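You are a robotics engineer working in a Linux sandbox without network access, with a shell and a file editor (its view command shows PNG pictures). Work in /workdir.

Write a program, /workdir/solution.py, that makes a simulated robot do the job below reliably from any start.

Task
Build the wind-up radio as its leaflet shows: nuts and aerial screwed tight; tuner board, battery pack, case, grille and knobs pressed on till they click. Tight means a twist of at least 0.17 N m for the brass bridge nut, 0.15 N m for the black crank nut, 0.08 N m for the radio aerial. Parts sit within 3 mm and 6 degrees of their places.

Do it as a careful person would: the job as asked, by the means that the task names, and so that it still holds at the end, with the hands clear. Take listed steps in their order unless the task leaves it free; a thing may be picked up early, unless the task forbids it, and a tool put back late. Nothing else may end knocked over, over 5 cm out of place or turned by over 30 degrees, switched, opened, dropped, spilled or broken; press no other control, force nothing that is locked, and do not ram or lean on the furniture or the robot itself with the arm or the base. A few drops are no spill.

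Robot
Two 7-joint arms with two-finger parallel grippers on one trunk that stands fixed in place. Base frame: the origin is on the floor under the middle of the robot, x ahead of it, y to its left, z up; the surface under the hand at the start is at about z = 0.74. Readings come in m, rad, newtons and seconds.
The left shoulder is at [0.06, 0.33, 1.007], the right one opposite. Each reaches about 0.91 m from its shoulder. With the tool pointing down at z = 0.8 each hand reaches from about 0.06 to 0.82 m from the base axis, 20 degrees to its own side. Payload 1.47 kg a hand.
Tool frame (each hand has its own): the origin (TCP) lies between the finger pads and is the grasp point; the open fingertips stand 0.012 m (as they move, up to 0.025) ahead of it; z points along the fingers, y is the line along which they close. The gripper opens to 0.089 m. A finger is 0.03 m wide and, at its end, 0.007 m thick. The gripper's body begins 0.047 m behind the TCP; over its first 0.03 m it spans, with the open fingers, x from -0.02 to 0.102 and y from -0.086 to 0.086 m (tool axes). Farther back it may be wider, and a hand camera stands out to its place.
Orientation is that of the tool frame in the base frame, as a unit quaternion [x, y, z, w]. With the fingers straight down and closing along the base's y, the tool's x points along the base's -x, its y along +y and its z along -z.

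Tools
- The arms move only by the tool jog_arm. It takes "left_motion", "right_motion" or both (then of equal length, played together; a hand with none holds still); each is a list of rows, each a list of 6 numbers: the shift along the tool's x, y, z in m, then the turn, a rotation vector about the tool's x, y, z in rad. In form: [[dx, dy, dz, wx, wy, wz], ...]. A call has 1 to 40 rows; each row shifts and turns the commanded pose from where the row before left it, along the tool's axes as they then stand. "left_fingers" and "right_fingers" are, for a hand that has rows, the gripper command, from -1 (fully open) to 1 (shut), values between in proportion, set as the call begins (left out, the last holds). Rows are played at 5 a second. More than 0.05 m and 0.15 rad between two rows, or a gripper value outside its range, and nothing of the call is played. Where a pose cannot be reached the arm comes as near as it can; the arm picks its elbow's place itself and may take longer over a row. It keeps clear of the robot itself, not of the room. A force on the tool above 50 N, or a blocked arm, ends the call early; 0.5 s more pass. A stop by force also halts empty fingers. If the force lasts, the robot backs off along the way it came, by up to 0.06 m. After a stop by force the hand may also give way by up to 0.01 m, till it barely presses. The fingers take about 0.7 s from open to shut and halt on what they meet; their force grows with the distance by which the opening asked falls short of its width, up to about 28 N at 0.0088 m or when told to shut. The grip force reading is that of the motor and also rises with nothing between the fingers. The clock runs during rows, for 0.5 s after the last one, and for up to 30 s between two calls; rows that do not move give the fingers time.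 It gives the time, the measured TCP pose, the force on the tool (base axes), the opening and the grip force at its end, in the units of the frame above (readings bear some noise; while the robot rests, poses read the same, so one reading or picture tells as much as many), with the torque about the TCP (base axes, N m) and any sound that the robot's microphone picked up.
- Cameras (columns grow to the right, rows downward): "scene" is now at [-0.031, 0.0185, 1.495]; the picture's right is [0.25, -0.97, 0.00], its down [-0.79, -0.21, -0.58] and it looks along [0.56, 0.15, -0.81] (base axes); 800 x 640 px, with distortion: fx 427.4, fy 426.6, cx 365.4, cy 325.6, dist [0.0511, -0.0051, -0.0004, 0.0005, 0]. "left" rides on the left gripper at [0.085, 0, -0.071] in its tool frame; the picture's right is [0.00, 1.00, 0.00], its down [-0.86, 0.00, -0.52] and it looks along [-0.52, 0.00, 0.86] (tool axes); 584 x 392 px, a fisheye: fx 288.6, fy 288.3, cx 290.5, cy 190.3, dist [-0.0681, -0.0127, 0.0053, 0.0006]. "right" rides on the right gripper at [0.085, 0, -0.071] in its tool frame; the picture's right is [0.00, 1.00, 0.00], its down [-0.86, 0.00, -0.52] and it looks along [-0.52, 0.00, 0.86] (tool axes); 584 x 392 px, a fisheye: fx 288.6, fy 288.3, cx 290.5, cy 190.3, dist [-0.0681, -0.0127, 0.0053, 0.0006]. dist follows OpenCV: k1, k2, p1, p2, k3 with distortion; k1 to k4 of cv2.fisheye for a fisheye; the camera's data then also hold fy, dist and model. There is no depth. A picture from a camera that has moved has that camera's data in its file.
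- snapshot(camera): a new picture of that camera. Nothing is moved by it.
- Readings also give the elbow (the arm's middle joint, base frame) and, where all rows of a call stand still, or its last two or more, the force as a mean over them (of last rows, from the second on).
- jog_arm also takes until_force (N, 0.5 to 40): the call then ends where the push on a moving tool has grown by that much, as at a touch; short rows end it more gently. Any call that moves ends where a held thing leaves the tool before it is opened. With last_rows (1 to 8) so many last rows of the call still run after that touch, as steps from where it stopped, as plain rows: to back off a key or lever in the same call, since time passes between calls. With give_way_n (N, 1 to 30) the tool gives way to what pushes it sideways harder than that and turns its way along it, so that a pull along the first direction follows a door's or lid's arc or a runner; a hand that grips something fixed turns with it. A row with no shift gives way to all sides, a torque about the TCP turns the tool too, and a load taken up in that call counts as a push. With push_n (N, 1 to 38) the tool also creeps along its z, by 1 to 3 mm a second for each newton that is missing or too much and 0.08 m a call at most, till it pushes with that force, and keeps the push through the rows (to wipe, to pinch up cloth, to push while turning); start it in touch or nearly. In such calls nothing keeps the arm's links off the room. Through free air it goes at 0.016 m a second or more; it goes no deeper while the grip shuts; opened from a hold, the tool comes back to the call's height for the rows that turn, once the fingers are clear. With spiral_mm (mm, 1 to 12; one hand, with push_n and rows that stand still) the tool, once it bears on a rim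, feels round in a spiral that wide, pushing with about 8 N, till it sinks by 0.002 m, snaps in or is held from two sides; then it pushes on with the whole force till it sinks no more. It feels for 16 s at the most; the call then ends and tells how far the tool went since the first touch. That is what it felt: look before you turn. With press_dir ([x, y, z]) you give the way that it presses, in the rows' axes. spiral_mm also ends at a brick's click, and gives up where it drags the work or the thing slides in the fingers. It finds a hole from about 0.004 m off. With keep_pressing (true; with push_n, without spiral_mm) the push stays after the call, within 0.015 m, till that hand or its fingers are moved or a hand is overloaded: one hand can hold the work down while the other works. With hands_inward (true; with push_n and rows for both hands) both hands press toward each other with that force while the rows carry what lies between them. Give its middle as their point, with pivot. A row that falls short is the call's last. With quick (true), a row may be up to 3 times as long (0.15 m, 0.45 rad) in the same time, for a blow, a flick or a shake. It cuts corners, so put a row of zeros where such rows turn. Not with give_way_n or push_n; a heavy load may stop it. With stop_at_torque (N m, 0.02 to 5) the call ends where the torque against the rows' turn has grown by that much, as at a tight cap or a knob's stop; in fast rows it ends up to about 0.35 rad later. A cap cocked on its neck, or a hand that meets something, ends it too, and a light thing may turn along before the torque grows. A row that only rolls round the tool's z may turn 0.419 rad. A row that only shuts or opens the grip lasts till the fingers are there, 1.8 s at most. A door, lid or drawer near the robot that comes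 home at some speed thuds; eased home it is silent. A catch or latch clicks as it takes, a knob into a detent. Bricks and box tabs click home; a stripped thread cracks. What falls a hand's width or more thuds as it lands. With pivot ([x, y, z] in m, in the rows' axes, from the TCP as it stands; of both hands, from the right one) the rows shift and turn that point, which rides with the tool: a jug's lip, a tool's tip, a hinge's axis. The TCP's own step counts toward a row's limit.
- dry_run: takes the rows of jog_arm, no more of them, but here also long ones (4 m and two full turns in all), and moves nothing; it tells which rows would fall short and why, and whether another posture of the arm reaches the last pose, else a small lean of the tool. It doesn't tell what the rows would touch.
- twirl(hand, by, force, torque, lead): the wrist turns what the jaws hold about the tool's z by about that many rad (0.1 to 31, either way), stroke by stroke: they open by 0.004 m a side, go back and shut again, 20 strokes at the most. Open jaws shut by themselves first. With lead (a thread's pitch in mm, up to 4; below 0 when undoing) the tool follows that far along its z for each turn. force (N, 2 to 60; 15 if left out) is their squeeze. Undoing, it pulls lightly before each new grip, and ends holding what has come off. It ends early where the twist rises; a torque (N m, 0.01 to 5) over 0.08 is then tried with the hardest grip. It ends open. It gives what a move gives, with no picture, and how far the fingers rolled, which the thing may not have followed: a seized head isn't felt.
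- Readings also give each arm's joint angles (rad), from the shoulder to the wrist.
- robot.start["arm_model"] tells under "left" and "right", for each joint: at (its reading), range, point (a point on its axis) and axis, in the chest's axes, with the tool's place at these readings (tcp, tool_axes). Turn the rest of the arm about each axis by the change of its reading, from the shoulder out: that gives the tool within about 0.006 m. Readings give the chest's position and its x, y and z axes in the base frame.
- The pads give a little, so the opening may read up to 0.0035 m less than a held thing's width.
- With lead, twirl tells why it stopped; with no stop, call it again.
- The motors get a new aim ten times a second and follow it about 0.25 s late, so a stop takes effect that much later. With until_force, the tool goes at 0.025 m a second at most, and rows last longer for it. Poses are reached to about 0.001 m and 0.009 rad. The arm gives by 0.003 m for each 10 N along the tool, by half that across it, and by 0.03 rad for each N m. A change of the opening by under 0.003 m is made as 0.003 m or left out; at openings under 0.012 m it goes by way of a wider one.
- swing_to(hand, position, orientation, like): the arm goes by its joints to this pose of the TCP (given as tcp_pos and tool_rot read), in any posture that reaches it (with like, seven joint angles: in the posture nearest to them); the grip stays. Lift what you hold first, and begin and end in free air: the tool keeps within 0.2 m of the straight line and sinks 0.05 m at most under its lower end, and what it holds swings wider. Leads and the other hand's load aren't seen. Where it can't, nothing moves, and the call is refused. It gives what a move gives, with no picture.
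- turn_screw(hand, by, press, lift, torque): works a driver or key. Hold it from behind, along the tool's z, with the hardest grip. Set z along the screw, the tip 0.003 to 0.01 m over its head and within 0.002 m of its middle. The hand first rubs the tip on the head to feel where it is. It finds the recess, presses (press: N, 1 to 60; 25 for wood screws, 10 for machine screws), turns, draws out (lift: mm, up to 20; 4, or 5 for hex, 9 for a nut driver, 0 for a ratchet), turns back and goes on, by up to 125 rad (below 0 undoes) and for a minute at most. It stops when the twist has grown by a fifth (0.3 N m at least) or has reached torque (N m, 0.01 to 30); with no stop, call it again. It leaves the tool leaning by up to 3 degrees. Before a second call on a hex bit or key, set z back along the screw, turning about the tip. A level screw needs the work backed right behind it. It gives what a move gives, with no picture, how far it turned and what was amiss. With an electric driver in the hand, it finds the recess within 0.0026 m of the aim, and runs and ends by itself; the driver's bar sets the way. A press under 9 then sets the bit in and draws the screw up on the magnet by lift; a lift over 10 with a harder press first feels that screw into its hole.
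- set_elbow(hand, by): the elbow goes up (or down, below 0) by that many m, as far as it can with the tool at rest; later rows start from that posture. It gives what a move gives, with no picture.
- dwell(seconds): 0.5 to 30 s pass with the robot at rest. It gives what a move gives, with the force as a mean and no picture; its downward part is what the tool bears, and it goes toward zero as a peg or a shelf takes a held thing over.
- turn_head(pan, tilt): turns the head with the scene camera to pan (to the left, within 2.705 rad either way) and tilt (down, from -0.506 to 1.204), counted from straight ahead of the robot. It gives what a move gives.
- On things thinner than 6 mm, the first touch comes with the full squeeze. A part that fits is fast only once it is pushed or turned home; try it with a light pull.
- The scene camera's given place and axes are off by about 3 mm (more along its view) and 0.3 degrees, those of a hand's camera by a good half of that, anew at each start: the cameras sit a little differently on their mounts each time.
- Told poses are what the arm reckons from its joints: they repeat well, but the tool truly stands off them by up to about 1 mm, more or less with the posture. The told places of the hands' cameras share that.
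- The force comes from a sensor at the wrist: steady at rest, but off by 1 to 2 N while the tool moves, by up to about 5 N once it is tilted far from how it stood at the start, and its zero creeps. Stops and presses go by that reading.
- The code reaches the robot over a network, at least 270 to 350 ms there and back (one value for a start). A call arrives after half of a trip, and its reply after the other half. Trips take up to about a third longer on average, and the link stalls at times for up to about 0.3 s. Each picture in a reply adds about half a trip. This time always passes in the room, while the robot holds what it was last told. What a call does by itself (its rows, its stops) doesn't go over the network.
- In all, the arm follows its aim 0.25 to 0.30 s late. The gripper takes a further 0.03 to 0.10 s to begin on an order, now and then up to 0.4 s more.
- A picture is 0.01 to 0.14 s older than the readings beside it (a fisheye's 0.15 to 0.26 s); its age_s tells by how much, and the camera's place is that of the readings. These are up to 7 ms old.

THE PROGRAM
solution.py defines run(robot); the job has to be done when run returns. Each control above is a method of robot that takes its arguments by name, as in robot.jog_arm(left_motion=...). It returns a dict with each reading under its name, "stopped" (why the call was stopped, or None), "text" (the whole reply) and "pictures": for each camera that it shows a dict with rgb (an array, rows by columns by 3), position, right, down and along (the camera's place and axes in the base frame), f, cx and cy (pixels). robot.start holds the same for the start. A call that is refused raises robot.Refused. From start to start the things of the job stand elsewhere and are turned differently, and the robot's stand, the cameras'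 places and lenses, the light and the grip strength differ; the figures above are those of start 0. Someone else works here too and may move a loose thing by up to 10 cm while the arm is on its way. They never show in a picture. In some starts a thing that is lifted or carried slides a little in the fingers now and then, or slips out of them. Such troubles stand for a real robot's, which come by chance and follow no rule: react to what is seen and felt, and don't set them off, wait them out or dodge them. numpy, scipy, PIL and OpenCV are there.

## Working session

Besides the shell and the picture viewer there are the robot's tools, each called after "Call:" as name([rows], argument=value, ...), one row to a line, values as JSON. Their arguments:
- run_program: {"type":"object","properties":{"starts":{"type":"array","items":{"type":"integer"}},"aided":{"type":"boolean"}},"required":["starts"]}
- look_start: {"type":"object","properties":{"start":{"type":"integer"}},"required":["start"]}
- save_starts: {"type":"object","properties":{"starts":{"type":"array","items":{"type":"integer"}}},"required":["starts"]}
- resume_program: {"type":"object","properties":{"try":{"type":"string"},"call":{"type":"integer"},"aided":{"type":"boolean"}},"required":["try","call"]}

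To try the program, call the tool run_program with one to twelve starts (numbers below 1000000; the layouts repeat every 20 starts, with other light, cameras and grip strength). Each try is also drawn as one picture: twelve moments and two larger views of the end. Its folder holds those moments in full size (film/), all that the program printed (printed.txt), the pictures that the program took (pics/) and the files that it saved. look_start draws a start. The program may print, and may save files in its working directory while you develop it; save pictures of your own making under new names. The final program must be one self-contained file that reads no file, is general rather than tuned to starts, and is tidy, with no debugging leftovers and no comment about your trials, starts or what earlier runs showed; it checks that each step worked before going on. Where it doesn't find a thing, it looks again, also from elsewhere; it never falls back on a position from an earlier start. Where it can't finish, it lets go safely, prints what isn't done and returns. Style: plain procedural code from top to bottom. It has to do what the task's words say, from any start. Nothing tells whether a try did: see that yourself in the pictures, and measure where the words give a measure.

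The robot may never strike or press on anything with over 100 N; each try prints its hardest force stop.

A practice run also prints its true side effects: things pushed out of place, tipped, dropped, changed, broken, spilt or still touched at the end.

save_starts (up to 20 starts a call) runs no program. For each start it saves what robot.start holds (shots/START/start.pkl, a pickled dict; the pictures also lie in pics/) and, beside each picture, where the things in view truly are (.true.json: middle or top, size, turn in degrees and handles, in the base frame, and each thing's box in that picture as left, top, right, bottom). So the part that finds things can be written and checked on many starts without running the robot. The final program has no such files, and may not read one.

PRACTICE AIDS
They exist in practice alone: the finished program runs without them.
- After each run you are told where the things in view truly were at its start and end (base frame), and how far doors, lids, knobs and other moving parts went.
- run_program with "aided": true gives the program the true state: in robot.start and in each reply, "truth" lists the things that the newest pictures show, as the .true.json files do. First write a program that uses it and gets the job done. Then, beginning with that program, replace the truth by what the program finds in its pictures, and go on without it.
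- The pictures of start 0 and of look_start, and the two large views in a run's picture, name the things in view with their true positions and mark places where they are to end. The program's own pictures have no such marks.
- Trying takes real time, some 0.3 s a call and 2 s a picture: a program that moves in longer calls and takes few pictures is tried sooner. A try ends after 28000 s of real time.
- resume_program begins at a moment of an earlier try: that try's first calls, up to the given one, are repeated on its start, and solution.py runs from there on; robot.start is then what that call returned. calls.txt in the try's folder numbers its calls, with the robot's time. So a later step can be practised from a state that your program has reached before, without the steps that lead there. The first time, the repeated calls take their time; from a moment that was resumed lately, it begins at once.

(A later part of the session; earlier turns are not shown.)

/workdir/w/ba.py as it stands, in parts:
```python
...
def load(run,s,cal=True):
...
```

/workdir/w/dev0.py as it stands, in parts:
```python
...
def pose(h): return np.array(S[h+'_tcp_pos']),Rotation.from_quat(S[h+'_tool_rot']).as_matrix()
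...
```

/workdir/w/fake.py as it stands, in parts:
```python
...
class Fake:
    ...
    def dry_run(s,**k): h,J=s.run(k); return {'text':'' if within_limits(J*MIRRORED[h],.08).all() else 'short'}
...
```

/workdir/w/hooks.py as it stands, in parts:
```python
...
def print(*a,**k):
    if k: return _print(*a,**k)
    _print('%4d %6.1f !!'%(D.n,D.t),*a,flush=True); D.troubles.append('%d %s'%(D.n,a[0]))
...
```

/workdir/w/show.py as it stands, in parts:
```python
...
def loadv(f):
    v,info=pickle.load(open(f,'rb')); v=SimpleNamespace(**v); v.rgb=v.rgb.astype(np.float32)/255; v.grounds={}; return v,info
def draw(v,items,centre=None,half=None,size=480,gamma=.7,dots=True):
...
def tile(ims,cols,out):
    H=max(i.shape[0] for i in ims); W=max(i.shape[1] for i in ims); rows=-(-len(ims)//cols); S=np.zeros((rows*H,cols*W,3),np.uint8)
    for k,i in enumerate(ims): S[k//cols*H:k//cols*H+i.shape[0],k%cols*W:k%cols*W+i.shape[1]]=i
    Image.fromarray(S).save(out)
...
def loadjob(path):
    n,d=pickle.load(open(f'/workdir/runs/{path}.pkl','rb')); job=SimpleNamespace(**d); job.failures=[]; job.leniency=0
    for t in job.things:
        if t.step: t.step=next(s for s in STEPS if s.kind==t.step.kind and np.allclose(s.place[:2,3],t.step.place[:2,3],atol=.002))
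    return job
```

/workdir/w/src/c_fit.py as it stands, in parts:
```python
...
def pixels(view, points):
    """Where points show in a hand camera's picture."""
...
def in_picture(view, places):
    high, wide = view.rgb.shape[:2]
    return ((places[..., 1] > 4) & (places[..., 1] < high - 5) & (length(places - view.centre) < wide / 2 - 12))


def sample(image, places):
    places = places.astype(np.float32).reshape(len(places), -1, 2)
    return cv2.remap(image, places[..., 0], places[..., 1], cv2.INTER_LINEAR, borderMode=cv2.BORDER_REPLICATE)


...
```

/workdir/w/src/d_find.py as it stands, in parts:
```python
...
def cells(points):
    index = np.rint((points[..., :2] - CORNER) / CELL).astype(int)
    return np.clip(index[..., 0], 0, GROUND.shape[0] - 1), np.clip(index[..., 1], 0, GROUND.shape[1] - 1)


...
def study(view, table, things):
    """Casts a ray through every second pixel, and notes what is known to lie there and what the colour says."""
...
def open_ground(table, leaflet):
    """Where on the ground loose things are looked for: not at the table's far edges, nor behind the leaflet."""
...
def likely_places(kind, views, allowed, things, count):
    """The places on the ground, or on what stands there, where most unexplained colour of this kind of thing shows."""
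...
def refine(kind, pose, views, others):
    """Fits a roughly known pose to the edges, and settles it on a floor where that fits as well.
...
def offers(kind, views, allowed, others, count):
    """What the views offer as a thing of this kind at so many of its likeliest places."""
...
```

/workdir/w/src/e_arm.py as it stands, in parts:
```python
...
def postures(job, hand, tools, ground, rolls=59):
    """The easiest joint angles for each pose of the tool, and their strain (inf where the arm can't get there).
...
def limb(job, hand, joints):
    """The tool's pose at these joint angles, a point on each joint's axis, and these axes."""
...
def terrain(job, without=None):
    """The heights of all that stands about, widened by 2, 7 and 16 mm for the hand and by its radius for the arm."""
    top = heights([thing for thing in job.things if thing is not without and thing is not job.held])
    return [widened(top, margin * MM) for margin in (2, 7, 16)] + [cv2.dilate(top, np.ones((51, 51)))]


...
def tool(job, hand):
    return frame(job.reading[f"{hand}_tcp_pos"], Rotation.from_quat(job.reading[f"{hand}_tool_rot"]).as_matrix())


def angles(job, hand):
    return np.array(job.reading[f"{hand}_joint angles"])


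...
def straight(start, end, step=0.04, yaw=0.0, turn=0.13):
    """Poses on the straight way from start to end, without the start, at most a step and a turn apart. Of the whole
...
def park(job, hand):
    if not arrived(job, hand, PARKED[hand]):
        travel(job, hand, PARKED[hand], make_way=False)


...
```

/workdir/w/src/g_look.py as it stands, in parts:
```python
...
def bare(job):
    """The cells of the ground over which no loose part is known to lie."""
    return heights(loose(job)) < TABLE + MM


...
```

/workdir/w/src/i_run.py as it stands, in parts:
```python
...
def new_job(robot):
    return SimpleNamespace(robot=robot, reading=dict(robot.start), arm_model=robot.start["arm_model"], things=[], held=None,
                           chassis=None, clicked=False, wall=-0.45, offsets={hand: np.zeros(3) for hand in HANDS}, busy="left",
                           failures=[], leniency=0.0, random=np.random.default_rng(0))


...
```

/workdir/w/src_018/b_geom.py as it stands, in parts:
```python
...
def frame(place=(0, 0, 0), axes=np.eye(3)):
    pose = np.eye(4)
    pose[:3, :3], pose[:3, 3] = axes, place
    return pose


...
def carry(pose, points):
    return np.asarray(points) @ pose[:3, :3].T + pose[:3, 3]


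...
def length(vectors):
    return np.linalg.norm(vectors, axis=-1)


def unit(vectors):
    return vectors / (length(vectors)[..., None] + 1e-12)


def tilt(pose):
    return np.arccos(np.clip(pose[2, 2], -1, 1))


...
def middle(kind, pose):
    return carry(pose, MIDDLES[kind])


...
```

```bash
cd /workdir/w; cat > t44.py <<'E'
from show import *
import re
def contact_signs(battery, view):
    green = cv2.GaussianBlur(np.log((view.rgb[..., 1] + 0.03) / (view.rgb[..., 0] + 0.03)), (0, 0), 0.7)
    out=[]
    for z, side in ((0, -1), (49.5, 1)):
        face = carry(battery, np.array([0, 0, z]) * MM)
        facing = side * battery[:3, 2] @ unit(view.eye - face)
        tries = np.array(list(itertools.product(np.arange(-3,3.1,.5), np.arange(-2,2.1,.5), [z-2,z,z+2])))
        points = carry(battery, (tries[:, None] + np.outer([-7, 7, -1.5, 0, 1.5], [0, 1, 0])) * MM)
        g = sample(green, pixels(view, points))
        sc=(g[:, 2:].min(1) - g[:, :2].max(1)).max()
        out.append((facing,sc,length(view.eye-face),face))
    return out
rows=[];ims=[]
for f in sorted(glob.glob('../runs/0[12][018]_start*/v/*_look[0-2].pkl')):
    if os.path.exists(f[:-5]+'3.pkl'): continue
    v,i=loadv(f); new=[P for kk,P in i['things'][i['new']:] if kk=='battery']
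    if not new: continue
    for fa,sc,d,face in contact_signs(new[0],v):
        if fa>.15 and in_picture(v,pixels(v,face)):
            im=draw(v,[],face,.018,110); cv2.putText(im,'%.2f %.2f'%(fa,sc),(2,12),0,.42,(255,255,255),1); rows.append((sc,fa,im))
rows.sort(key=lambda r:r[0]); print(len(rows)); tile([r[2] for r in rows],14,'a.png')
E
python3 t44.py
```

```text
58
```

View /workdir/w/a.png

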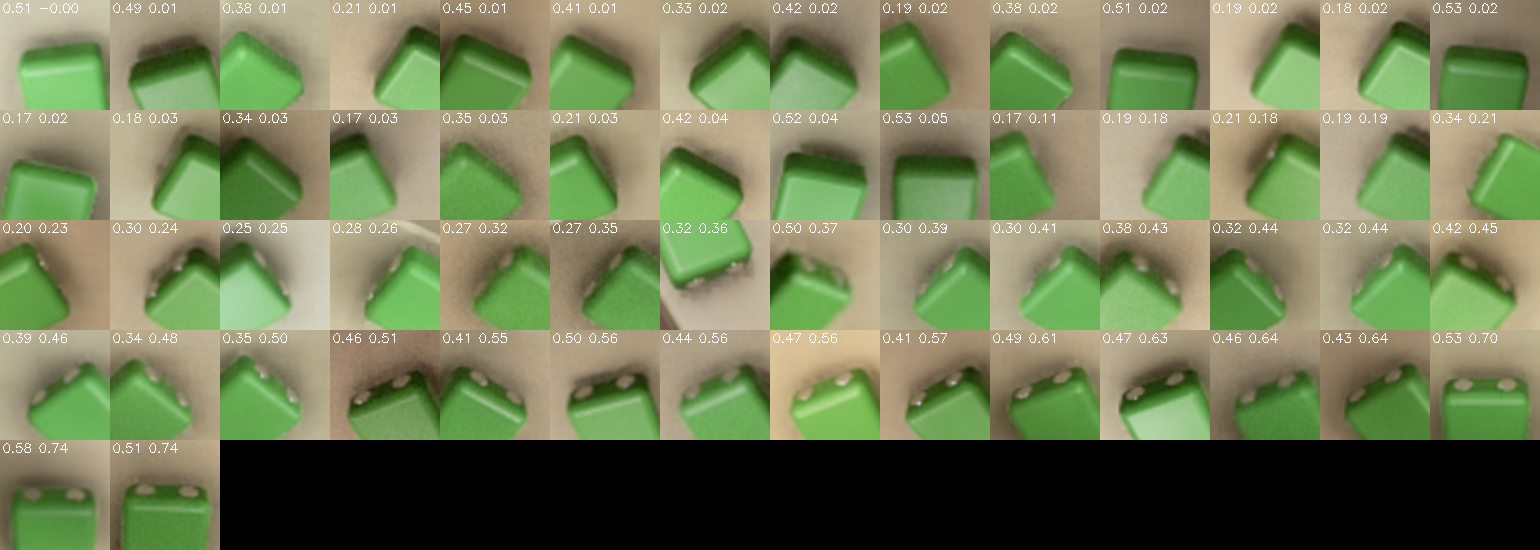

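```bash
cd /workdir/w; head -12 ../runs/021_start56/log.txt | cut -c1-420; echo; grep -n -E 'plan|recogn|!!|examine|refit' ../runs/021_start47/log.txt | sed -n '/==== 5/,$p' | head -0; sed -n '/==== 5 spacer/,$p' ../runs/021_start47/log.txt | grep -E 'plan|recogn|!!|examine|refit' | head -14 | cut -c1-200; grep -B6 -A3 '^ 561' ../runs/021_start47/log.txt | cut -c1-330
```

```text
   1    3.4  . swing_to right  [ 454.5  -97.4 1284.2] F [-0.3, -0.3, -0.2] Tz 0.03 w88.7 the right forearm leant on something, up to 49 N | stopped (right hand): the arm was blocked (forearm on something outside); the commanded pose is now the measured one
   3    7.3  . jog_arm right motion=22 [ 385.5 -214.9 1337.6] F [0.1, 0.0, -0.3] Tz 0.01 w88.7 the right forearm leant on something, up to 17 N | stopped in row 14 (right hand): the arm was blocked; the commanded pose is now the measured one
   4    9.6  . swing_to right  [ 449.7 -179.9  930.7] F [0.2, 0.2, 0.0] Tz 0.0 w88.7 
   4    9.6 !! the hand found no way
   5   11.1  . swing_to right  [ 449.9 -179.8  931.4] F [0.1, 0.3, 0.0] Tz 0.0 w88.7 
   5   11.1 !! the hand found no way
   6   12.5  . swing_to right  [ 449.9 -179.8  931.4] F [0.1, 0.3, -0.1] Tz 0.01 w88.7 
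   6   12.5 !! the hand found no way
   6   12.5 saved end
   7   16.6  . swing_to left  [ 200.   599.5 1120. ] F [-0.3, 0.0, 0.1] Tz 0.0 w88.7 
   8   17.9  . swing_to right  [ 449.9 -179.8  931.4] F [-0.1, 0.0, 0.0] Tz 0.01 w88.7 
   8   17.9 !! the hand found no way

 203  361.2 plan spacer[ 545. -243.  750.] tilt86 c0.3 s0.65 right cost 3.6 RESCUE w15 th-98 tip[-1. -0.  7.] pick -12 put -12 tilt86 [0.38 0.05] 8s
 211  383.2 refit spacer[ 542. -248.  750.] tilt86 c-2.0 s0.14 [-3.2 -4.8 -0. ]
 211  383.2 !! spacer: the spacer isn't where it was
 211  383.2 examine [ 0.54 -0.25  0.75] 0.05
 230  408.4 recognised missing ['spacer', 'black nut']
 230  408.4 examine [ 0.54 -0.25  0.75] 0.13
 246  429.3 recognised aerial[ 575. -196.  798.] tilt0 c0.4 s0.67?; spacer[ 609. -200.  740.] tilt95 c0.5 s0.78?; missing ['black nut']
 246  429.3 examine [ 0.61 -0.2   0.74] 0.05
 264  459.0 recognised aerial[ 575. -196.  798.] tilt0 c0.9 s0.62?; spacer[ 608. -200.  740.] tilt92 c-0.3 s0.77?; missing ['black nut']
 264  459.0 plan failed spacer[ 608. -200.  740.] tilt92 c-0.3 s0.77?
 264  459.0 !! spacer: no way was found to take the spacer
 264  459.0 examine [ 0.61 -0.2   0.74] 0.05
 280  492.5 recognised aerial[ 575. -196.  798.] tilt0 c0.6 s0.59?; missing ['spacer', 'black nut']
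 280  492.5 examine [ 0.61 -0.2   0.74] 0.13
 554 1019.0  . swing_to right  [296.4  24.3 946.6] F [-0.1, 0.1, 0.5] Tz -0.03 w88.8 
 556 1021.2  . jog_arm right motion=5 [295.7  23.2 844.5] F [0.2, -0.2, 0.4] Tz -0.01 w88.8 
 558 1022.6 recognised black nut[310.  33. 748.] tilt180 c1.7 s0.80?; missing []
 558 1022.6 examine [0.53 0.32 0.86] 0.05
 559 1026.4  . jog_arm right motion=4 [296.   23.1 946.5] F [0.2, -0.2, 0.2] Tz -0.03 w88.8 
 560 1030.7  . swing_to right  [ 450.2 -179.8 1063.9] F [0.0, 0.3, 0.2] Tz -0.02 w88.8 
 561 1035.6  . swing_to right  [ 514.8 -143.  1350.7] F [0.7, -0.9, 1.0] Tz 0.12 w88.8 the right forearm leant on something, up to 111 N | stopped (right hand): the arm was blocked; the commanded pose is now the measured one
 562 1040.3  . swing_to right  [ 330.  -310.2 1380.2] F [0.4, -0.1, 0.6] Tz -0.01 w88.8 
 563 1043.6  . swing_to left  [522.4 299.2 952.2] F [0.5, 0.1, -0.4] Tz -0.03 w88.8 
 566 1050.6  . swing_to left  [525.5 302.  952.3] F [0.7, 0.1, -0.5] Tz -0.01 w88.8 
```

View /workdir/runs/021_start56/film.png

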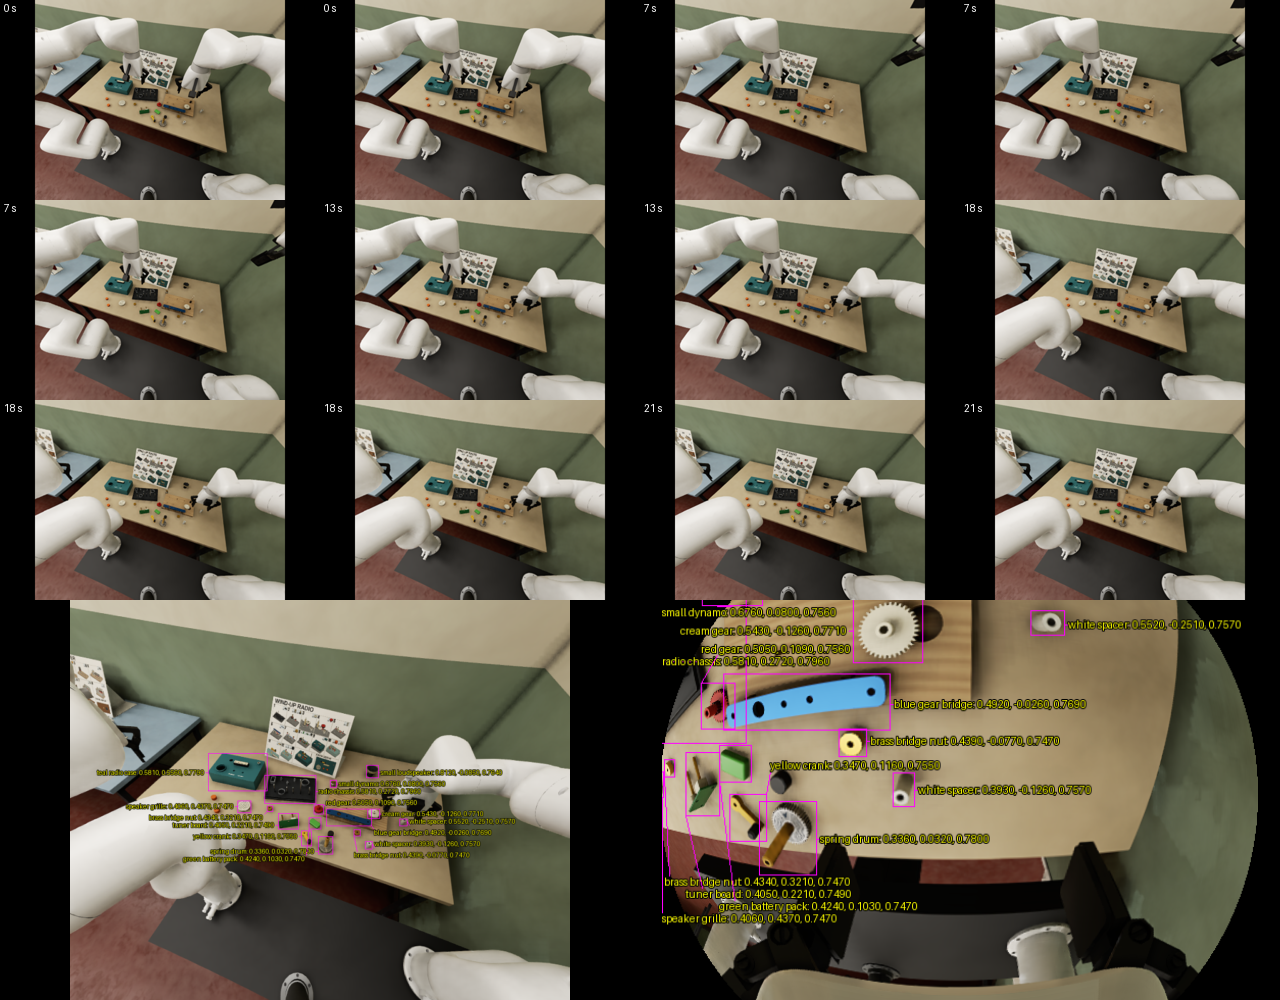

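```bash
cd /workdir/w; cat > t45.py <<'E'
from fake import *
import lib
for r in sorted(glob.glob('../runs/021_start*')):
    f=os.path.basename(r)
    if os.path.exists(r+'/s0.pkl'): print(f[9:],'%.3f'%loadjob(f+'/s0').wall,end='; ')
print()
st=pickle.load(open('/workdir/shots/16/start.pkl','rb'))
job=new_job(SimpleNamespace(start=st)); job.robot=R=Fake(job)
print(angles(job,'right'),tool(job,'right')[:3,3])
_s=R.swing_to
def s(hand,position,orientation,like):
    a=angles(job,hand); r=_s(hand,position,orientation,like); print('swing',np.array(position),np.array(like))
    for j in np.linspace(a,r[hand+'_joint angles'],7):
        T,p,ax=limb(job,hand,j); print('   ',T[:3,3],'elbow',p[3],'corner',p[5]-FOREARM[0]*ax[4],'wrist',p[5],j)
    return r
R.swing_to=s
park(job,'right')
E
python3 t45.py
```

```text
41 -0.663; 45 -0.663; 47 -0.459; 51 -0.659; 53 -0.611; 54 -0.563; 55 -0.559; 57 -0.559; 58 -0.663; 59 -0.559; 69 -0.611; 
[ 0.59 -0.11 -0.07  1.95 -0.01  1.3  -2.62] [ 0.45 -0.11  1.04]
swing [ 0.33 -0.31  1.38] [ 0.09 -0.96  0.02  1.93 -0.07  1.27  0.1 ]
    [ 0.45 -0.11  1.04] elbow [ 0.08 -0.32  1.3 ] corner [ 0.1  -0.31  1.38] wrist [ 0.38 -0.15  1.29] [ 0.59 -0.11 -0.07  1.95 -0.01  1.3  -2.62]
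    [ 0.46 -0.14  1.11] elbow [ 0.04 -0.34  1.3 ] corner [ 0.05 -0.34  1.38] wrist [ 0.36 -0.19  1.34] [ 0.51 -0.25 -0.06  1.94 -0.02  1.3  -2.17]
    [ 0.45 -0.18  1.17] elbow [ 0.   -0.36  1.3 ] corner [ 0.   -0.36  1.38] wrist [ 0.32 -0.23  1.38] [ 0.42 -0.39 -0.04  1.94 -0.03  1.29 -1.71]
    [ 0.44 -0.22  1.23] elbow [-0.04 -0.37  1.29] corner [-0.05 -0.37  1.36] wrist [ 0.27 -0.27  1.42] [ 0.34 -0.53 -0.02  1.94 -0.04  1.29 -1.26]
    [ 0.41 -0.25  1.28] elbow [-0.08 -0.37  1.27] corner [-0.1  -0.37  1.34] wrist [ 0.22 -0.29  1.45] [ 0.26 -0.68 -0.01  1.94 -0.05  1.28 -0.81]
    [ 0.38 -0.28  1.34] elbow [-0.12 -0.36  1.25] corner [-0.15 -0.37  1.32] wrist [ 0.15 -0.31  1.46] [ 0.17 -0.82  0.01  1.94 -0.06  1.28 -0.35]
    [ 0.33 -0.31  1.38] elbow [-0.15 -0.35  1.22] corner [-0.19 -0.35  1.28] wrist [ 0.09 -0.32  1.47] [ 0.09 -0.96  0.02  1.93 -0.07  1.27  0.1 ]
```

```bash
cd /workdir/w; cat > exp.py <<'E'
def experiment(robot):
    job=new_job(robot); h='right'
    def show(tag):
        T,p,ax=limb(job,h,angles(job,h)); say(tag,T[:3,3],angles(job,h),'elbow',p[3],'corner',p[5]-FOREARM[0]*ax[4],'wrist',p[5],job.reading['stopped'])
    show('start'); j0=angles(job,h); T0=tool(job,h)
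    G=PARKED[h]; like=postures(job,h,G[None],terrain(job),233)[0][0]; say('like',like)
    act(job,'swing_to',hand=h,position=G[:3,3].tolist(),orientation=Rotation.from_matrix(G[:3,:3]).as_quat().tolist(),like=like.tolist()); show('after'); say([l for l in job.reading['text'].split('\n') if not l.startswith(('left_','right_','chest'))])
E

```

```text
(no output)
```

Call:
run_program(starts=[56,47,0])

```text
start 56: the program ran to its end; ended at 4 s after 1 calls; force stops 0; side effects: none; picture: runs/022_start56/film.png
truly, at the start (base frame, m): radio chassis middle [0.581, 0.272, 0.796], turned 104.0 degrees; spring drum middle [0.336, 0.032, 0.78], turned 5.0 degrees; cream gear middle [0.543, -0.126, 0.771], turned 14.0 degrees; red gear middle [0.505, 0.109, 0.756], turned 94.0 degrees; small dynamo middle [0.676, 0.08, 0.756], turned -73.0 degrees; white spacer middle [0.393, -0.126, 0.757], turned 123.0 degrees; white spacer middle [0.552, -0.251, 0.757], turned 37.0 degrees; blue gear bridge middle [0.492, -0.026, 0.769], turned -90.0 degrees; small loudspeaker middle [0.812, -0.085, 0.764], turned 34.0 degrees; yellow crank middle [0.347, 0.116, 0.755], turned -139.0 degrees; brass bridge nut middle [0.434, 0.321, 0.747], turned 111.0 degrees; brass bridge nut middle [0.439, -0.077, 0.747], turned 60.0 degrees; tuner board middle [0.405, 0.221, 0.749], turned 119.0 degrees; green battery pack middle [0.424, 0.103, 0.747], turned -112.0 degrees; teal radio case middle [0.581, 0.556, 0.779], turned -86.0 degrees; speaker grille middle [0.406, 0.437, 0.747], turned 124.0 degrees
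truly, at the end (base frame, m): radio chassis middle [0.581, 0.272, 0.796], turned 104.0 degrees; spring drum middle [0.336, 0.032, 0.78], turned 5.0 degrees; cream gear middle [0.543, -0.126, 0.771], turned 14.0 degrees; red gear middle [0.505, 0.109, 0.756], turned 94.0 degrees; small dynamo middle [0.676, 0.08, 0.756], turned -73.0 degrees; white spacer middle [0.393, -0.126, 0.757], turned 123.0 degrees; white spacer middle [0.552, -0.251, 0.757], turned 37.0 degrees; blue gear bridge middle [0.492, -0.026, 0.769], turned -90.0 degrees; small loudspeaker middle [0.812, -0.085, 0.764], turned 34.0 degrees; yellow crank middle [0.347, 0.116, 0.755], turned -139.0 degrees; brass bridge nut middle [0.434, 0.321, 0.747], turned 111.0 degrees; brass bridge nut middle [0.439, -0.077, 0.747], turned 60.0 degrees; tuner board middle [0.405, 0.221, 0.749], turned 119.0 degrees; green battery pack middle [0.424, 0.103, 0.747], turned -112.0 degrees; teal radio case middle [0.581, 0.556, 0.779], turned -86.0 degrees; speaker grille middle [0.406, 0.437, 0.747], turned 124.0 degrees
start [ 0.39 -0.06  1.09] [ 0.62 -0.17  0.07  1.87  0.01  1.44 -2.45] elbow [ 0.06 -0.33  1.3 ] corner [ 0.07 -0.32  1.38] wrist [ 0.33 -0.1   1.34] None
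like [ 0.09 -0.96  0.02  1.94 -0.07  1.27  0.1 ]
after [ 0.45 -0.1   1.28] [ 0.73 -0.43 -0.08  1.81 -0.26  1.12 -1.72] elbow [ 0.01 -0.38  1.3 ] corner [-0.   -0.39  1.37] wrist [ 0.27 -0.19  1.43] stopped (right hand): the arm was blocked (forearm on something outside); the commanded pose is now the measured one
['t: 3.4', 'the right forearm leant on something, up to 49 N', 'head pan, tilt: [0.333, 0.927]', 'hardest press of base, trunk or arm so far: 48 N', 'stops so far: 1', 'stopped (right hand): the arm was blocked (forearm on something outside); the commanded pose is now the measured one']

start 47: the program ran to its end; ended at 8 s after 1 calls; force stops 0; side effects: none; picture: runs/022_start47/film.png
truly, at the start (base frame, m): radio chassis middle [0.489, 0.265, 0.796], turned -95.0 degrees; spring drum middle [0.385, 0.079, 0.78], turned -170.0 degrees; cream gear middle [0.557, -0.24, 0.757], turned 76.0 degrees; red gear middle [0.617, 0.15, 0.757], turned -18.0 degrees; small dynamo middle [0.506, -0.173, 0.77], turned -47.0 degrees; white spacer middle [0.602, 0.248, 0.757], turned -87.0 degrees; white spacer middle [0.506, -0.095, 0.771], turned -175.0 degrees; blue gear bridge middle [0.461, -0.056, 0.769], turned -95.0 degrees; small loudspeaker middle [0.35, -0.168, 0.764], turned 26.0 degrees; yellow crank middle [0.342, -0.032, 0.755], turned -143.0 degrees; brass bridge nut middle [0.253, 0.101, 0.747], turned -30.0 degrees; brass bridge nut middle [0.361, 0.337, 0.747], turned 56.0 degrees; tuner board middle [0.272, 0.23, 0.749], turned -142.0 degrees; green battery pack middle [0.58, 0.091, 0.747], turned 174.0 degrees; teal radio case middle [0.623, 0.59, 0.779], turned -76.0 degrees; speaker grille middle [0.321, 0.583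, 0.747], turned -7.0 degrees
truly, at the end (base frame, m): radio chassis middle [0.489, 0.265, 0.796], turned -95.0 degrees; spring drum middle [0.385, 0.079, 0.78], turned -170.0 degrees; cream gear middle [0.557, -0.24, 0.757], turned 76.0 degrees; red gear middle [0.617, 0.15, 0.757], turned -18.0 degrees; small dynamo middle [0.506, -0.173, 0.77], turned -47.0 degrees; white spacer middle [0.602, 0.248, 0.757], turned -87.0 degrees; white spacer middle [0.506, -0.095, 0.771], turned -175.0 degrees; blue gear bridge middle [0.461, -0.056, 0.769], turned -95.0 degrees; small loudspeaker middle [0.35, -0.168, 0.764], turned 26.0 degrees; yellow crank middle [0.342, -0.032, 0.755], turned -143.0 degrees; brass bridge nut middle [0.253, 0.101, 0.747], turned -30.0 degrees; brass bridge nut middle [0.361, 0.337, 0.747], turned 56.0 degrees; tuner board middle [0.272, 0.23, 0.749], turned -142.0 degrees; green battery pack middle [0.58, 0.091, 0.747], turned 174.0 degrees; teal radio case middle [0.623, 0.59, 0.779], turned -76.0 degrees; speaker grille middle [0.321, 0.583, 0.747], turned -7.0 degrees
start [ 0.48 -0.12  1.04] [ 0.39 -0.04  0.07  1.88  0.    1.3  -2.68] elbow [ 0.09 -0.31  1.3 ] corner [ 0.11 -0.3   1.38] wrist [ 0.41 -0.16  1.29] None
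like [ 0.09 -0.96  0.02  1.94 -0.07  1.27  0.1 ]
after [ 0.33 -0.31  1.38] [-0.85 -0.46  0.25  1.22 -2.59 -1.54  2.79] elbow [ 0.01 -0.26  1.29] corner [-0.03 -0.22  1.35] wrist [ 0.18 -0.34  1.59] None
['t: 7.6', 'head pan, tilt: [0.276, 0.962]']

start 0: the program ran to its end; ended at 7 s after 1 calls; force stops 0; side effects: none; picture: runs/022_start0/film.png
truly, at the start (base frame, m): radio chassis middle [0.462, 0.219, 0.796], turned -180.0 degrees; spring drum middle [0.7, -0.037, 0.78], turned 18.0 degrees; cream gear middle [0.571, -0.083, 0.771], turned -51.0 degrees; red gear middle [0.354, 0.005, 0.757], turned -114.0 degrees; small dynamo middle [0.509, -0.235, 0.754], turned -30.0 degrees; white spacer middle [0.343, 0.087, 0.757], turned -56.0 degrees; white spacer middle [0.313, 0.223, 0.757], turned 104.0 degrees; blue gear bridge middle [0.492, -0.026, 0.769], turned -90.0 degrees; small loudspeaker middle [0.585, -0.257, 0.764], turned 93.0 degrees; yellow crank middle [0.299, 0.294, 0.755], turned 99.0 degrees; brass bridge nut middle [0.326, 0.098, 0.747], turned -147.0 degrees; brass bridge nut middle [0.635, 0.171, 0.747], turned -55.0 degrees; tuner board middle [0.626, 0.379, 0.749], turned -77.0 degrees; green battery pack middle [0.4, 0.518, 0.747], turned -66.0 degrees; teal radio case middle [0.621, 0.628, 0.779], turned 51.0 degrees; speaker grille middle [0.298, 0.52, 0.747], turned -63.0 degrees
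truly, at the end (base frame, m): radio chassis middle [0.462, 0.219, 0.796], turned -180.0 degrees; spring drum middle [0.7, -0.037, 0.78], turned 18.0 degrees; cream gear middle [0.571, -0.083, 0.771], turned -51.0 degrees; red gear middle [0.354, 0.005, 0.757], turned -114.0 degrees; small dynamo middle [0.509, -0.235, 0.754], turned -30.0 degrees; white spacer middle [0.343, 0.087, 0.757], turned -56.0 degrees; white spacer middle [0.313, 0.223, 0.757], turned 104.0 degrees; blue gear bridge middle [0.492, -0.026, 0.769], turned -90.0 degrees; small loudspeaker middle [0.585, -0.257, 0.764], turned 93.0 degrees; yellow crank middle [0.299, 0.294, 0.755], turned 99.0 degrees; brass bridge nut middle [0.326, 0.098, 0.747], turned -147.0 degrees; brass bridge nut middle [0.635, 0.171, 0.747], turned -55.0 degrees; tuner board middle [0.626, 0.379, 0.749], turned -77.0 degrees; green battery pack middle [0.4, 0.518, 0.747], turned -66.0 degrees; teal radio case middle [0.621, 0.628, 0.779], turned 51.0 degrees; speaker grille middle [0.298, 0.52, 0.747], turned -63.0 degrees
start [ 0.44 -0.14  1.04] [ 1.26 -0.25 -0.71  2.01 -0.17  1.32 -2.54] elbow [ 0.08 -0.37  1.3 ] corner [ 0.11 -0.37  1.37] wrist [ 0.38 -0.18  1.29] None
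like [ 0.09 -0.96  0.02  1.94 -0.07  1.27  0.1 ]
after [ 0.33 -0.31  1.38] [-0.87 -0.47  0.26  1.22 -2.58 -1.54  2.79] elbow [ 0.01 -0.26  1.29] corner [-0.03 -0.22  1.34] wrist [ 0.18 -0.34  1.59] None
['t: 6.9', 'head pan, tilt: [0.255, 0.951]']
```

```bash
cd /workdir/w; cat > exp.py <<'E'
def experiment(robot):
    job=new_job(robot); job.wall=-.6
    def go(h,like):
        like=np.array(like,float); G=limb(job,h,like)[0]; t=job.reading['t']
        try: act(job,'swing_to',hand=h,position=G[:3,3].tolist(),orientation=Rotation.from_matrix(G[:3,:3]).as_quat().tolist(),like=like.tolist())
        except robot.Refused as e: return say('refused',like)
        d=np.abs(angles(job,h)-like).max(); say(h[0],like,G[:3,3],'dev %.2f %.1fs'%(d,job.reading['t']-t),angles(job,h) if d>.1 else '')
    park(job,'left')
    home=[.3,-.1,0,1.9,0,1.3,0]
    for j in ([0,-.4,0,1.9,0,1.3,0],[0,-.6,0,1.9,0,1.3,0],[0,-.75,0,1.9,0,1.3,0],[0,-.9,0,1.9,0,1.3,0],[0,-.6,0,2.3,0,1.3,0],[0,-.6,0,2.6,0,1.3,0],[0,-.3,0,2.6,0,1.3,0],[0,-.3,0,1.6,0,.9,0],[.09,-.96,.02,1.94,-.07,1.27,.1]):
        go('right',home); go('right',j)
    go('right',home)
    G=PARKED['right']; say(robot.dry_run(right_motion=rows(tool(job,'right'),straight(tool(job,'right'),G)))['text'][:400])
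E

```

```text
(no output)
```

Call:
run_program(starts=[1])

```text
start 1: the program ran to its end; ended at 62 s after 21 calls; force stops 0; side effects: none; picture: runs/023_start1/film.png
truly, at the start (base frame, m): radio chassis middle [0.52, 0.05, 0.796], turned -90.0 degrees; spring drum middle [0.684, -0.384, 0.78], turned -126.0 degrees; cream gear middle [0.65, 0.015, 0.757], turned -48.0 degrees; red gear middle [0.658, -0.204, 0.753], turned -84.0 degrees; small dynamo middle [0.67, -0.089, 0.756], turned -49.0 degrees; white spacer middle [0.569, -0.183, 0.771], turned -22.0 degrees; white spacer middle [0.493, -0.387, 0.771], turned 156.0 degrees; blue gear bridge middle [0.481, -0.267, 0.769], turned -86.0 degrees; small loudspeaker middle [0.358, -0.326, 0.764], turned 5.0 degrees; yellow crank middle [0.386, -0.001, 0.755], turned -100.0 degrees; brass bridge nut middle [0.338, -0.242, 0.747], turned 74.0 degrees; brass bridge nut middle [0.454, -0.111, 0.747], turned 24.0 degrees; tuner board middle [0.38, 0.174, 0.749], turned -116.0 degrees; green battery pack middle [0.301, 0.175, 0.747], turned 83.0 degrees; teal radio case middle [0.465, 0.309, 0.779], turned 1.0 degrees; speaker grille middle [0.407, 0.462, 0.747], turned 133.0 degrees
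truly, at the end (base frame, m): radio chassis middle [0.52, 0.05, 0.796], turned -90.0 degrees; spring drum middle [0.684, -0.384, 0.78], turned -126.0 degrees; cream gear middle [0.65, 0.015, 0.757], turned -48.0 degrees; red gear middle [0.658, -0.204, 0.753], turned -84.0 degrees; small dynamo middle [0.67, -0.089, 0.756], turned -49.0 degrees; white spacer middle [0.569, -0.183, 0.771], turned -22.0 degrees; white spacer middle [0.493, -0.387, 0.771], turned 156.0 degrees; blue gear bridge middle [0.481, -0.267, 0.769], turned -86.0 degrees; small loudspeaker middle [0.358, -0.326, 0.764], turned 5.0 degrees; yellow crank middle [0.386, -0.001, 0.755], turned -100.0 degrees; brass bridge nut middle [0.338, -0.242, 0.747], turned 74.0 degrees; brass bridge nut middle [0.454, -0.111, 0.747], turned 24.0 degrees; tuner board middle [0.38, 0.174, 0.749], turned -116.0 degrees; green battery pack middle [0.301, 0.175, 0.747], turned 83.0 degrees; teal radio case middle [0.465, 0.309, 0.779], turned 1.0 degrees; speaker grille middle [0.407, 0.462, 0.747], turned 133.0 degrees
r [ 0.3 -0.1  0.   1.9  0.   1.3  0. ] [ 0.5  -0.19  1.06] dev 0.02 3.6s 
r [ 0.  -0.4  0.   1.9  0.   1.3  0. ] [ 0.48 -0.33  1.19] dev 0.00 1.5s 
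r [ 0.3 -0.1  0.   1.9  0.   1.3  0. ] [ 0.5  -0.19  1.06] dev 0.03 2.1s 
r [ 0.  -0.6  0.   1.9  0.   1.3  0. ] [ 0.44 -0.33  1.27] dev 0.01 2.4s 
r [ 0.3 -0.1  0.   1.9  0.   1.3  0. ] [ 0.5  -0.19  1.06] dev 0.03 2.4s 
r [ 0.   -0.75  0.    1.9   0.    1.3   0.  ] [ 0.4  -0.33  1.33] dev 0.00 2.4s 
r [ 0.3 -0.1  0.   1.9  0.   1.3  0. ] [ 0.5  -0.19  1.06] dev 0.03 1.8s 
r [ 0.  -0.9  0.   1.9  0.   1.3  0. ] [ 0.34 -0.33  1.37] dev 2.88 6.3s [-0.95 -0.39  0.32  1.16 -2.58 -1.58  2.76]
r [ 0.3 -0.1  0.   1.9  0.   1.3  0. ] [ 0.5  -0.19  1.06] dev 0.01 6.9s 
r [ 0.  -0.6  0.   2.3  0.   1.3  0. ] [ 0.4  -0.33  1.08] dev 0.01 2.4s 
r [ 0.3 -0.1  0.   1.9  0.   1.3  0. ] [ 0.5  -0.19  1.06] dev 0.00 1.6s 
r [ 0.  -0.6  0.   2.6  0.   1.3  0. ] [ 0.32 -0.33  0.95] dev 0.00 1.8s 
r [ 0.3 -0.1  0.   1.9  0.   1.3  0. ] [ 0.5  -0.19  1.06] dev 0.03 2.5s 
r [ 0.  -0.3  0.   2.6  0.   1.3  0. ] [ 0.29 -0.33  0.88] dev 0.01 2.6s 
r [ 0.3 -0.1  0.   1.9  0.   1.3  0. ] [ 0.5  -0.19  1.06] dev 0.02 2.5s 
r [ 0.  -0.3  0.   1.6  0.   0.9  0. ] [ 0.58 -0.33  1.38] dev 0.01 2.3s 
r [ 0.3 -0.1  0.   1.9  0.   1.3  0. ] [ 0.5  -0.19  1.06] dev 0.03 1.4s 
r [ 0.09 -0.96  0.02  1.94 -0.07  1.27  0.1 ] [ 0.33 -0.31  1.38] dev 2.81 5.1s [-0.87 -0.47  0.25  1.24 -2.56 -1.54  2.77]
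r [ 0.3 -0.1  0.   1.9  0.   1.3  0. ] [ 0.5  -0.19  1.06] dev 0.09 6.0s 
every row is in reach
```

```bash
cd /workdir/w; grep -E 'recogn|examine|====|!!' ../runs/021_start47/log.txt | head -24 | cut -c1-330; cat > t46.py <<'E'
from show import *
job=loadjob('021_start47/s5'); print([(t.kind,t.pose[:3,3]) for t in job.things if t.kind in FURNISHINGS]); P=np.array([.602,.248,.757]); print(job.open_ground[cells(P)], job.table[cells(P)])
fs=sorted(glob.glob('../runs/021_start47/v/*_look*.pkl'))[:8]; ims=[]
for f in fs[:4]+fs[6:]:
    v,i=loadv(f); im=draw(v,[(SHAPES[k],T) for k,T in i['things'] if k in('leaflet',)],P,.12,400)
    c=pixels(v,P); h=.12/length(P-v.eye)*v.focus[0]
    e=cv2.morphologyEx(np.uint8(job.open_ground),cv2.MORPH_GRADIENT,np.ones((2,2)))>0
    for p in (pixels(v,np.insert(GROUND[e],2,TABLE,1))-c+h)*200/h: cv2.circle(im,(int(p[0]),int(p[1])),1,(0,255,0),-1)
    ims.append(im)
tile(ims,3,'a.png')
E
python3 t46.py
```

```text
  28   48.6 recognised bridge[461. -57. 769.] tilt0 c1.9 s0.49?; grille[321. 585. 746.] tilt0 c1.9 s0.61?; tuner[271. 229. 749.] tilt109 c1.8 s0.58?; drum[385.  80. 780.] tilt0 c0.9 s0.66?; speaker[ 348. -169.  764.] tilt0 c1.7 s0.50?; red gear[616. 151. 757.] tilt0 c2.3 s0.59?; cream gear[ 557. -241.  757.] tilt0 c1.9 s0.51?; b
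  28   48.6 examine [ 0.58 -0.2   0.8 ] 0.05
  45  101.3 recognised cream gear[ 558. -240.  757.] tilt0 c1.9 s0.52?; aerial[ 575. -195.  798.] tilt0 c0.8 s0.67?; black nut[ 576. -241.  738.] tilt93 c1.4 s0.44?; spacer[ 545. -243.  750.] tilt86 c0.3 s0.65?; missing []
  45  101.3 ==== 0 dynamo
  73  149.5 ==== end dynamo True 48s
  73  149.5 ==== 1 drum
 100  192.7 ==== end drum True 43s
 100  192.7 ==== 2 cream gear
 125  234.1 ==== end cream gear True 41s
 125  234.1 ==== 3 red gear
 159  292.3 ==== end red gear True 58s
 159  292.3 ==== 4 spacer
 203  361.2 ==== end spacer True 69s
 203  361.2 ==== 5 spacer
 211  383.2 !! spacer: the spacer isn't where it was
 211  383.2 examine [ 0.54 -0.25  0.75] 0.05
 230  408.4 recognised missing ['spacer', 'black nut']
 230  408.4 examine [ 0.54 -0.25  0.75] 0.13
 246  429.3 recognised aerial[ 575. -196.  798.] tilt0 c0.4 s0.67?; spacer[ 609. -200.  740.] tilt95 c0.5 s0.78?; missing ['black nut']
 246  429.3 examine [ 0.61 -0.2   0.74] 0.05
 264  459.0 recognised aerial[ 575. -196.  798.] tilt0 c0.9 s0.62?; spacer[ 608. -200.  740.] tilt92 c-0.3 s0.77?; missing ['black nut']
 264  459.0 !! spacer: no way was found to take the spacer
 264  459.0 examine [ 0.61 -0.2   0.74] 0.05
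 280  492.5 recognised aerial[ 575. -196.  798.] tilt0 c0.6 s0.59?; missing ['spacer', 'black nut']
[('leaflet', array([0.79, 0.18, 0.88])), ('case', array([0.62, 0.59, 0.74])), ('chassis', array([0.49, 0.26, 0.74])), ('rack', array([ 0.53, -0.09,  0.74]))]
True True
```

View /workdir/w/a.png

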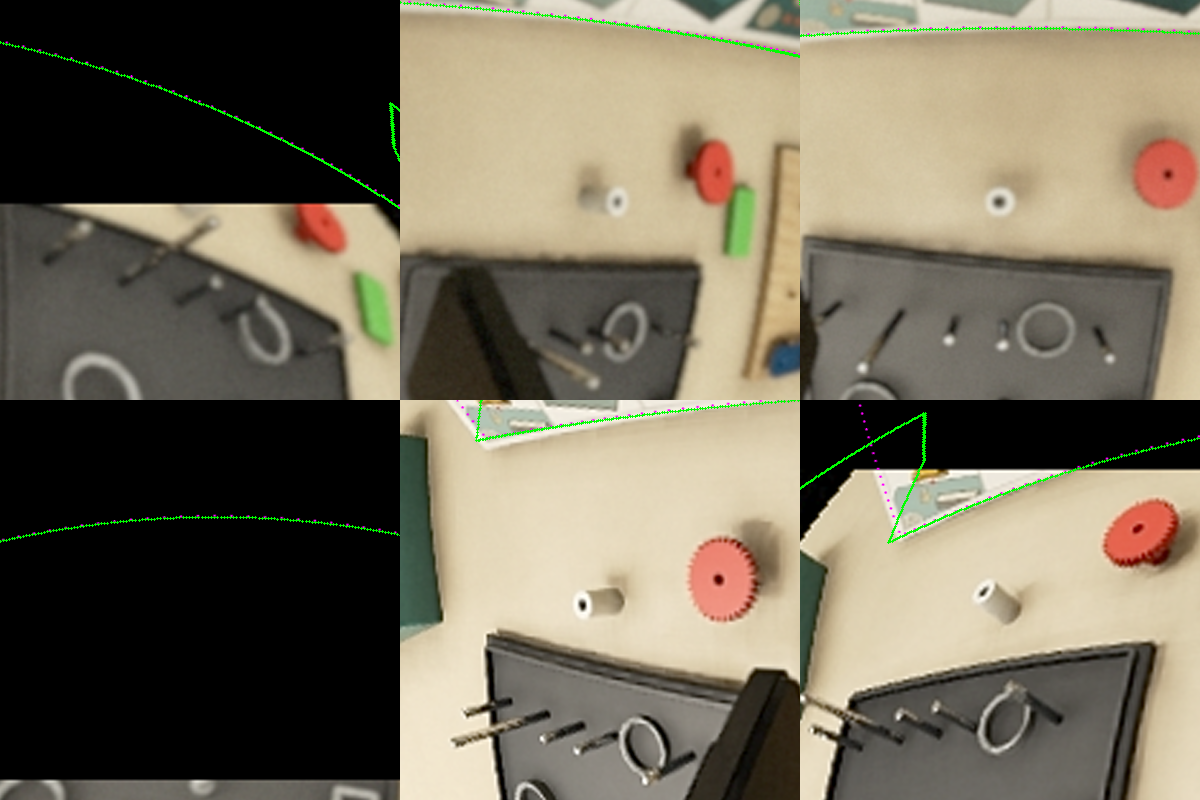

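```bash
cd /workdir/w; cat t24.py; cat > t47.py <<'E'
from show import *
import lib
G=lib.__dict__
job=loadjob('021_start47/s0'); fs=sorted(glob.glob('../runs/021_start47/v/0028_look*.pkl')); views=[loadv(f)[0] for f in fs]
info=loadv(fs[0])[1]; print([k for k,_ in info['things']])
job.things=[SimpleNamespace(kind=k,pose=P,step=None,sure=False) for k,P in info['things']]
for v in views: study(v,job.table,job.things)
for kind in ('spacer','black nut'):
    al=job.open_ground&bare(job); print(kind,likely_places(kind,views,al,job.things,10))
    for c in offers(kind,views,al,job.things,10): print('  ',middle(kind,c.pose),'%.0f m%.5f c%.1f s%.2f'%(np.degrees(tilt(c.pose)),c.merit,c.colour,c.share))
for kind,P in (('spacer',frame([.602,.248,.74])),('black nut',frame([.310,.033,.74]))):
    c=refine(kind,P,views,job.things); print('true',middle(kind,c.pose),'%.0f m%.5f c%.1f s%.2f'%(np.degrees(tilt(c.pose)),c.merit,c.colour,c.share))
E
python3 t47.py; grep -m1 recognised ../runs/021_start47/log.txt | cut -c330-
```

```text
from show import *
KIND.update({'tuning knob':'knob'})
def check(run):
    s=int(run.split('start')[1]); f=sorted(glob.glob(f'../runs/{run}/*.pkl')); n,d=pickle.load(open([x for x in f if x.endswith(('/s1.pkl','/s0.pkl'))][0] if any(x.endswith(('/s1.pkl','/s0.pkl')) for x in f) else f[0],'rb')); job=SimpleNamespace(**d); job.leniency=0
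    tag=sorted(os.listdir(f'../runs/{run}/v'))[0][:4]
    views=[loadv(f)[0] for f in sorted(glob.glob(f'../runs/{run}/v/{tag}_look*.pkl'))]
    job.things=[t for t in job.things if t.kind in FURNISHINGS]; c=time.process_time()
    recognise(job,views,job.open_ground); out=[]
    T=[(KIND[t['name']],np.array(t['centre'])) for t in truth(s) if t['name'] in KIND]
    for t in loose(job):
        e=[length(p-middle(t.kind,t.pose)) for k,p in T if k==t.kind]
        if e and min(e)>4*MM: out.append('WRONG %s %.0fmm c%.1f s%.2f'%(t.kind,min(e)*1e3,t.colour,t.share))
        elif not credible(t,.5): out.append('weak %s %.1f'%(t.kind,t.colour+5*t.share))
    print(run,'missing',missing(job),out,'%.0fs'%(time.process_time()-c),flush=True)
for r in sys.argv[1:]: check(r)
['leaflet', 'case', 'chassis', 'rack', 'bridge', 'grille', 'tuner', 'drum', 'speaker', 'red gear', 'cream gear', 'battery', 'crank', 'knob', 'knob', 'brass nut', 'brass nut', 'aerial', 'spacer', 'dynamo']
spacer [[ 0.27 -0.02  0.74]
 [ 0.31  0.03  0.74]
 [ 0.66 -0.01  0.74]
 [ 0.36  0.06  0.74]
 [ 0.6   0.05  0.74]
 [ 0.56  0.06  0.74]
 [ 0.54  0.1   0.74]
 [ 0.59  0.28  0.74]
 [ 0.36  0.1   0.74]
 [ 0.6   0.25  0.74]]
   [0.37 0.08 0.75] 90 m0.00056 c1.0 s0.41
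   [0.37 0.09 0.75] 90 m0.00063 c0.9 s0.49
   [0.6  0.25 0.76] 0 m0.00046 c0.2 s0.59
black nut [[0.31 0.03 0.74]
 [0.48 0.37 0.75]
 [0.43 0.3  0.75]
 [0.45 0.37 0.75]
 [0.42 0.2  0.75]
 [0.46 0.27 0.75]
 [0.55 0.37 0.75]
 [0.48 0.16 0.75]
 [0.49 0.32 0.75]
 [0.52 0.18 0.75]]
   [0.31 0.03 0.75] 0 m0.00042 c0.3 s0.53
   [0.47 0.37 0.76] 144 m0.00005 c0.4 s0.30
   [0.44 0.31 0.76] 0 m-0.00003 c0.8 s0.18
   [0.45 0.36 0.76] 0 m0.00009 c0.8 s0.23
   [0.42 0.2  0.76] 90 m0.00004 c0.4 s0.29
   [0.45 0.26 0.76] 0 m-0.00017 c0.7 s0.16
   [0.47 0.17 0.76] 84 m0.00008 c0.3 s0.33
   [0.48 0.32 0.77] 118 m-0.00018 c0.2 s0.21
   [0.51 0.18 0.76] 90 m-0.00019 c0.2 s0.22
true [0.6  0.25 0.76] 0 m0.00050 c0.2 s0.60
true [0.31 0.03 0.75] 0 m0.00044 c0.3 s0.54
battery[581.  92. 747.] tilt90 c1.6 s0.50?; crank[342. -32. 755.] tilt0 c1.4 s0.51?; knob[324. 459. 748.] tilt0 c1.8 s0.61?; knob[269. 474. 748.] tilt0 c1.7 s0.63?; brass nut[361. 337. 747.] tilt0 c1.2 s0.67?; brass nut[253. 100. 747.] tilt0 c1.5 s0.63?; aerial[ 575. -196.  798.] tilt0 c-0.1 s0.55?; spacer[506. -95. 772.] tilt0 c1.0 s0.62?; dynamo[ 507. -172.  771.] tilt0 c0.3 s0.67?; missing ['spacer', 'black nut']
```

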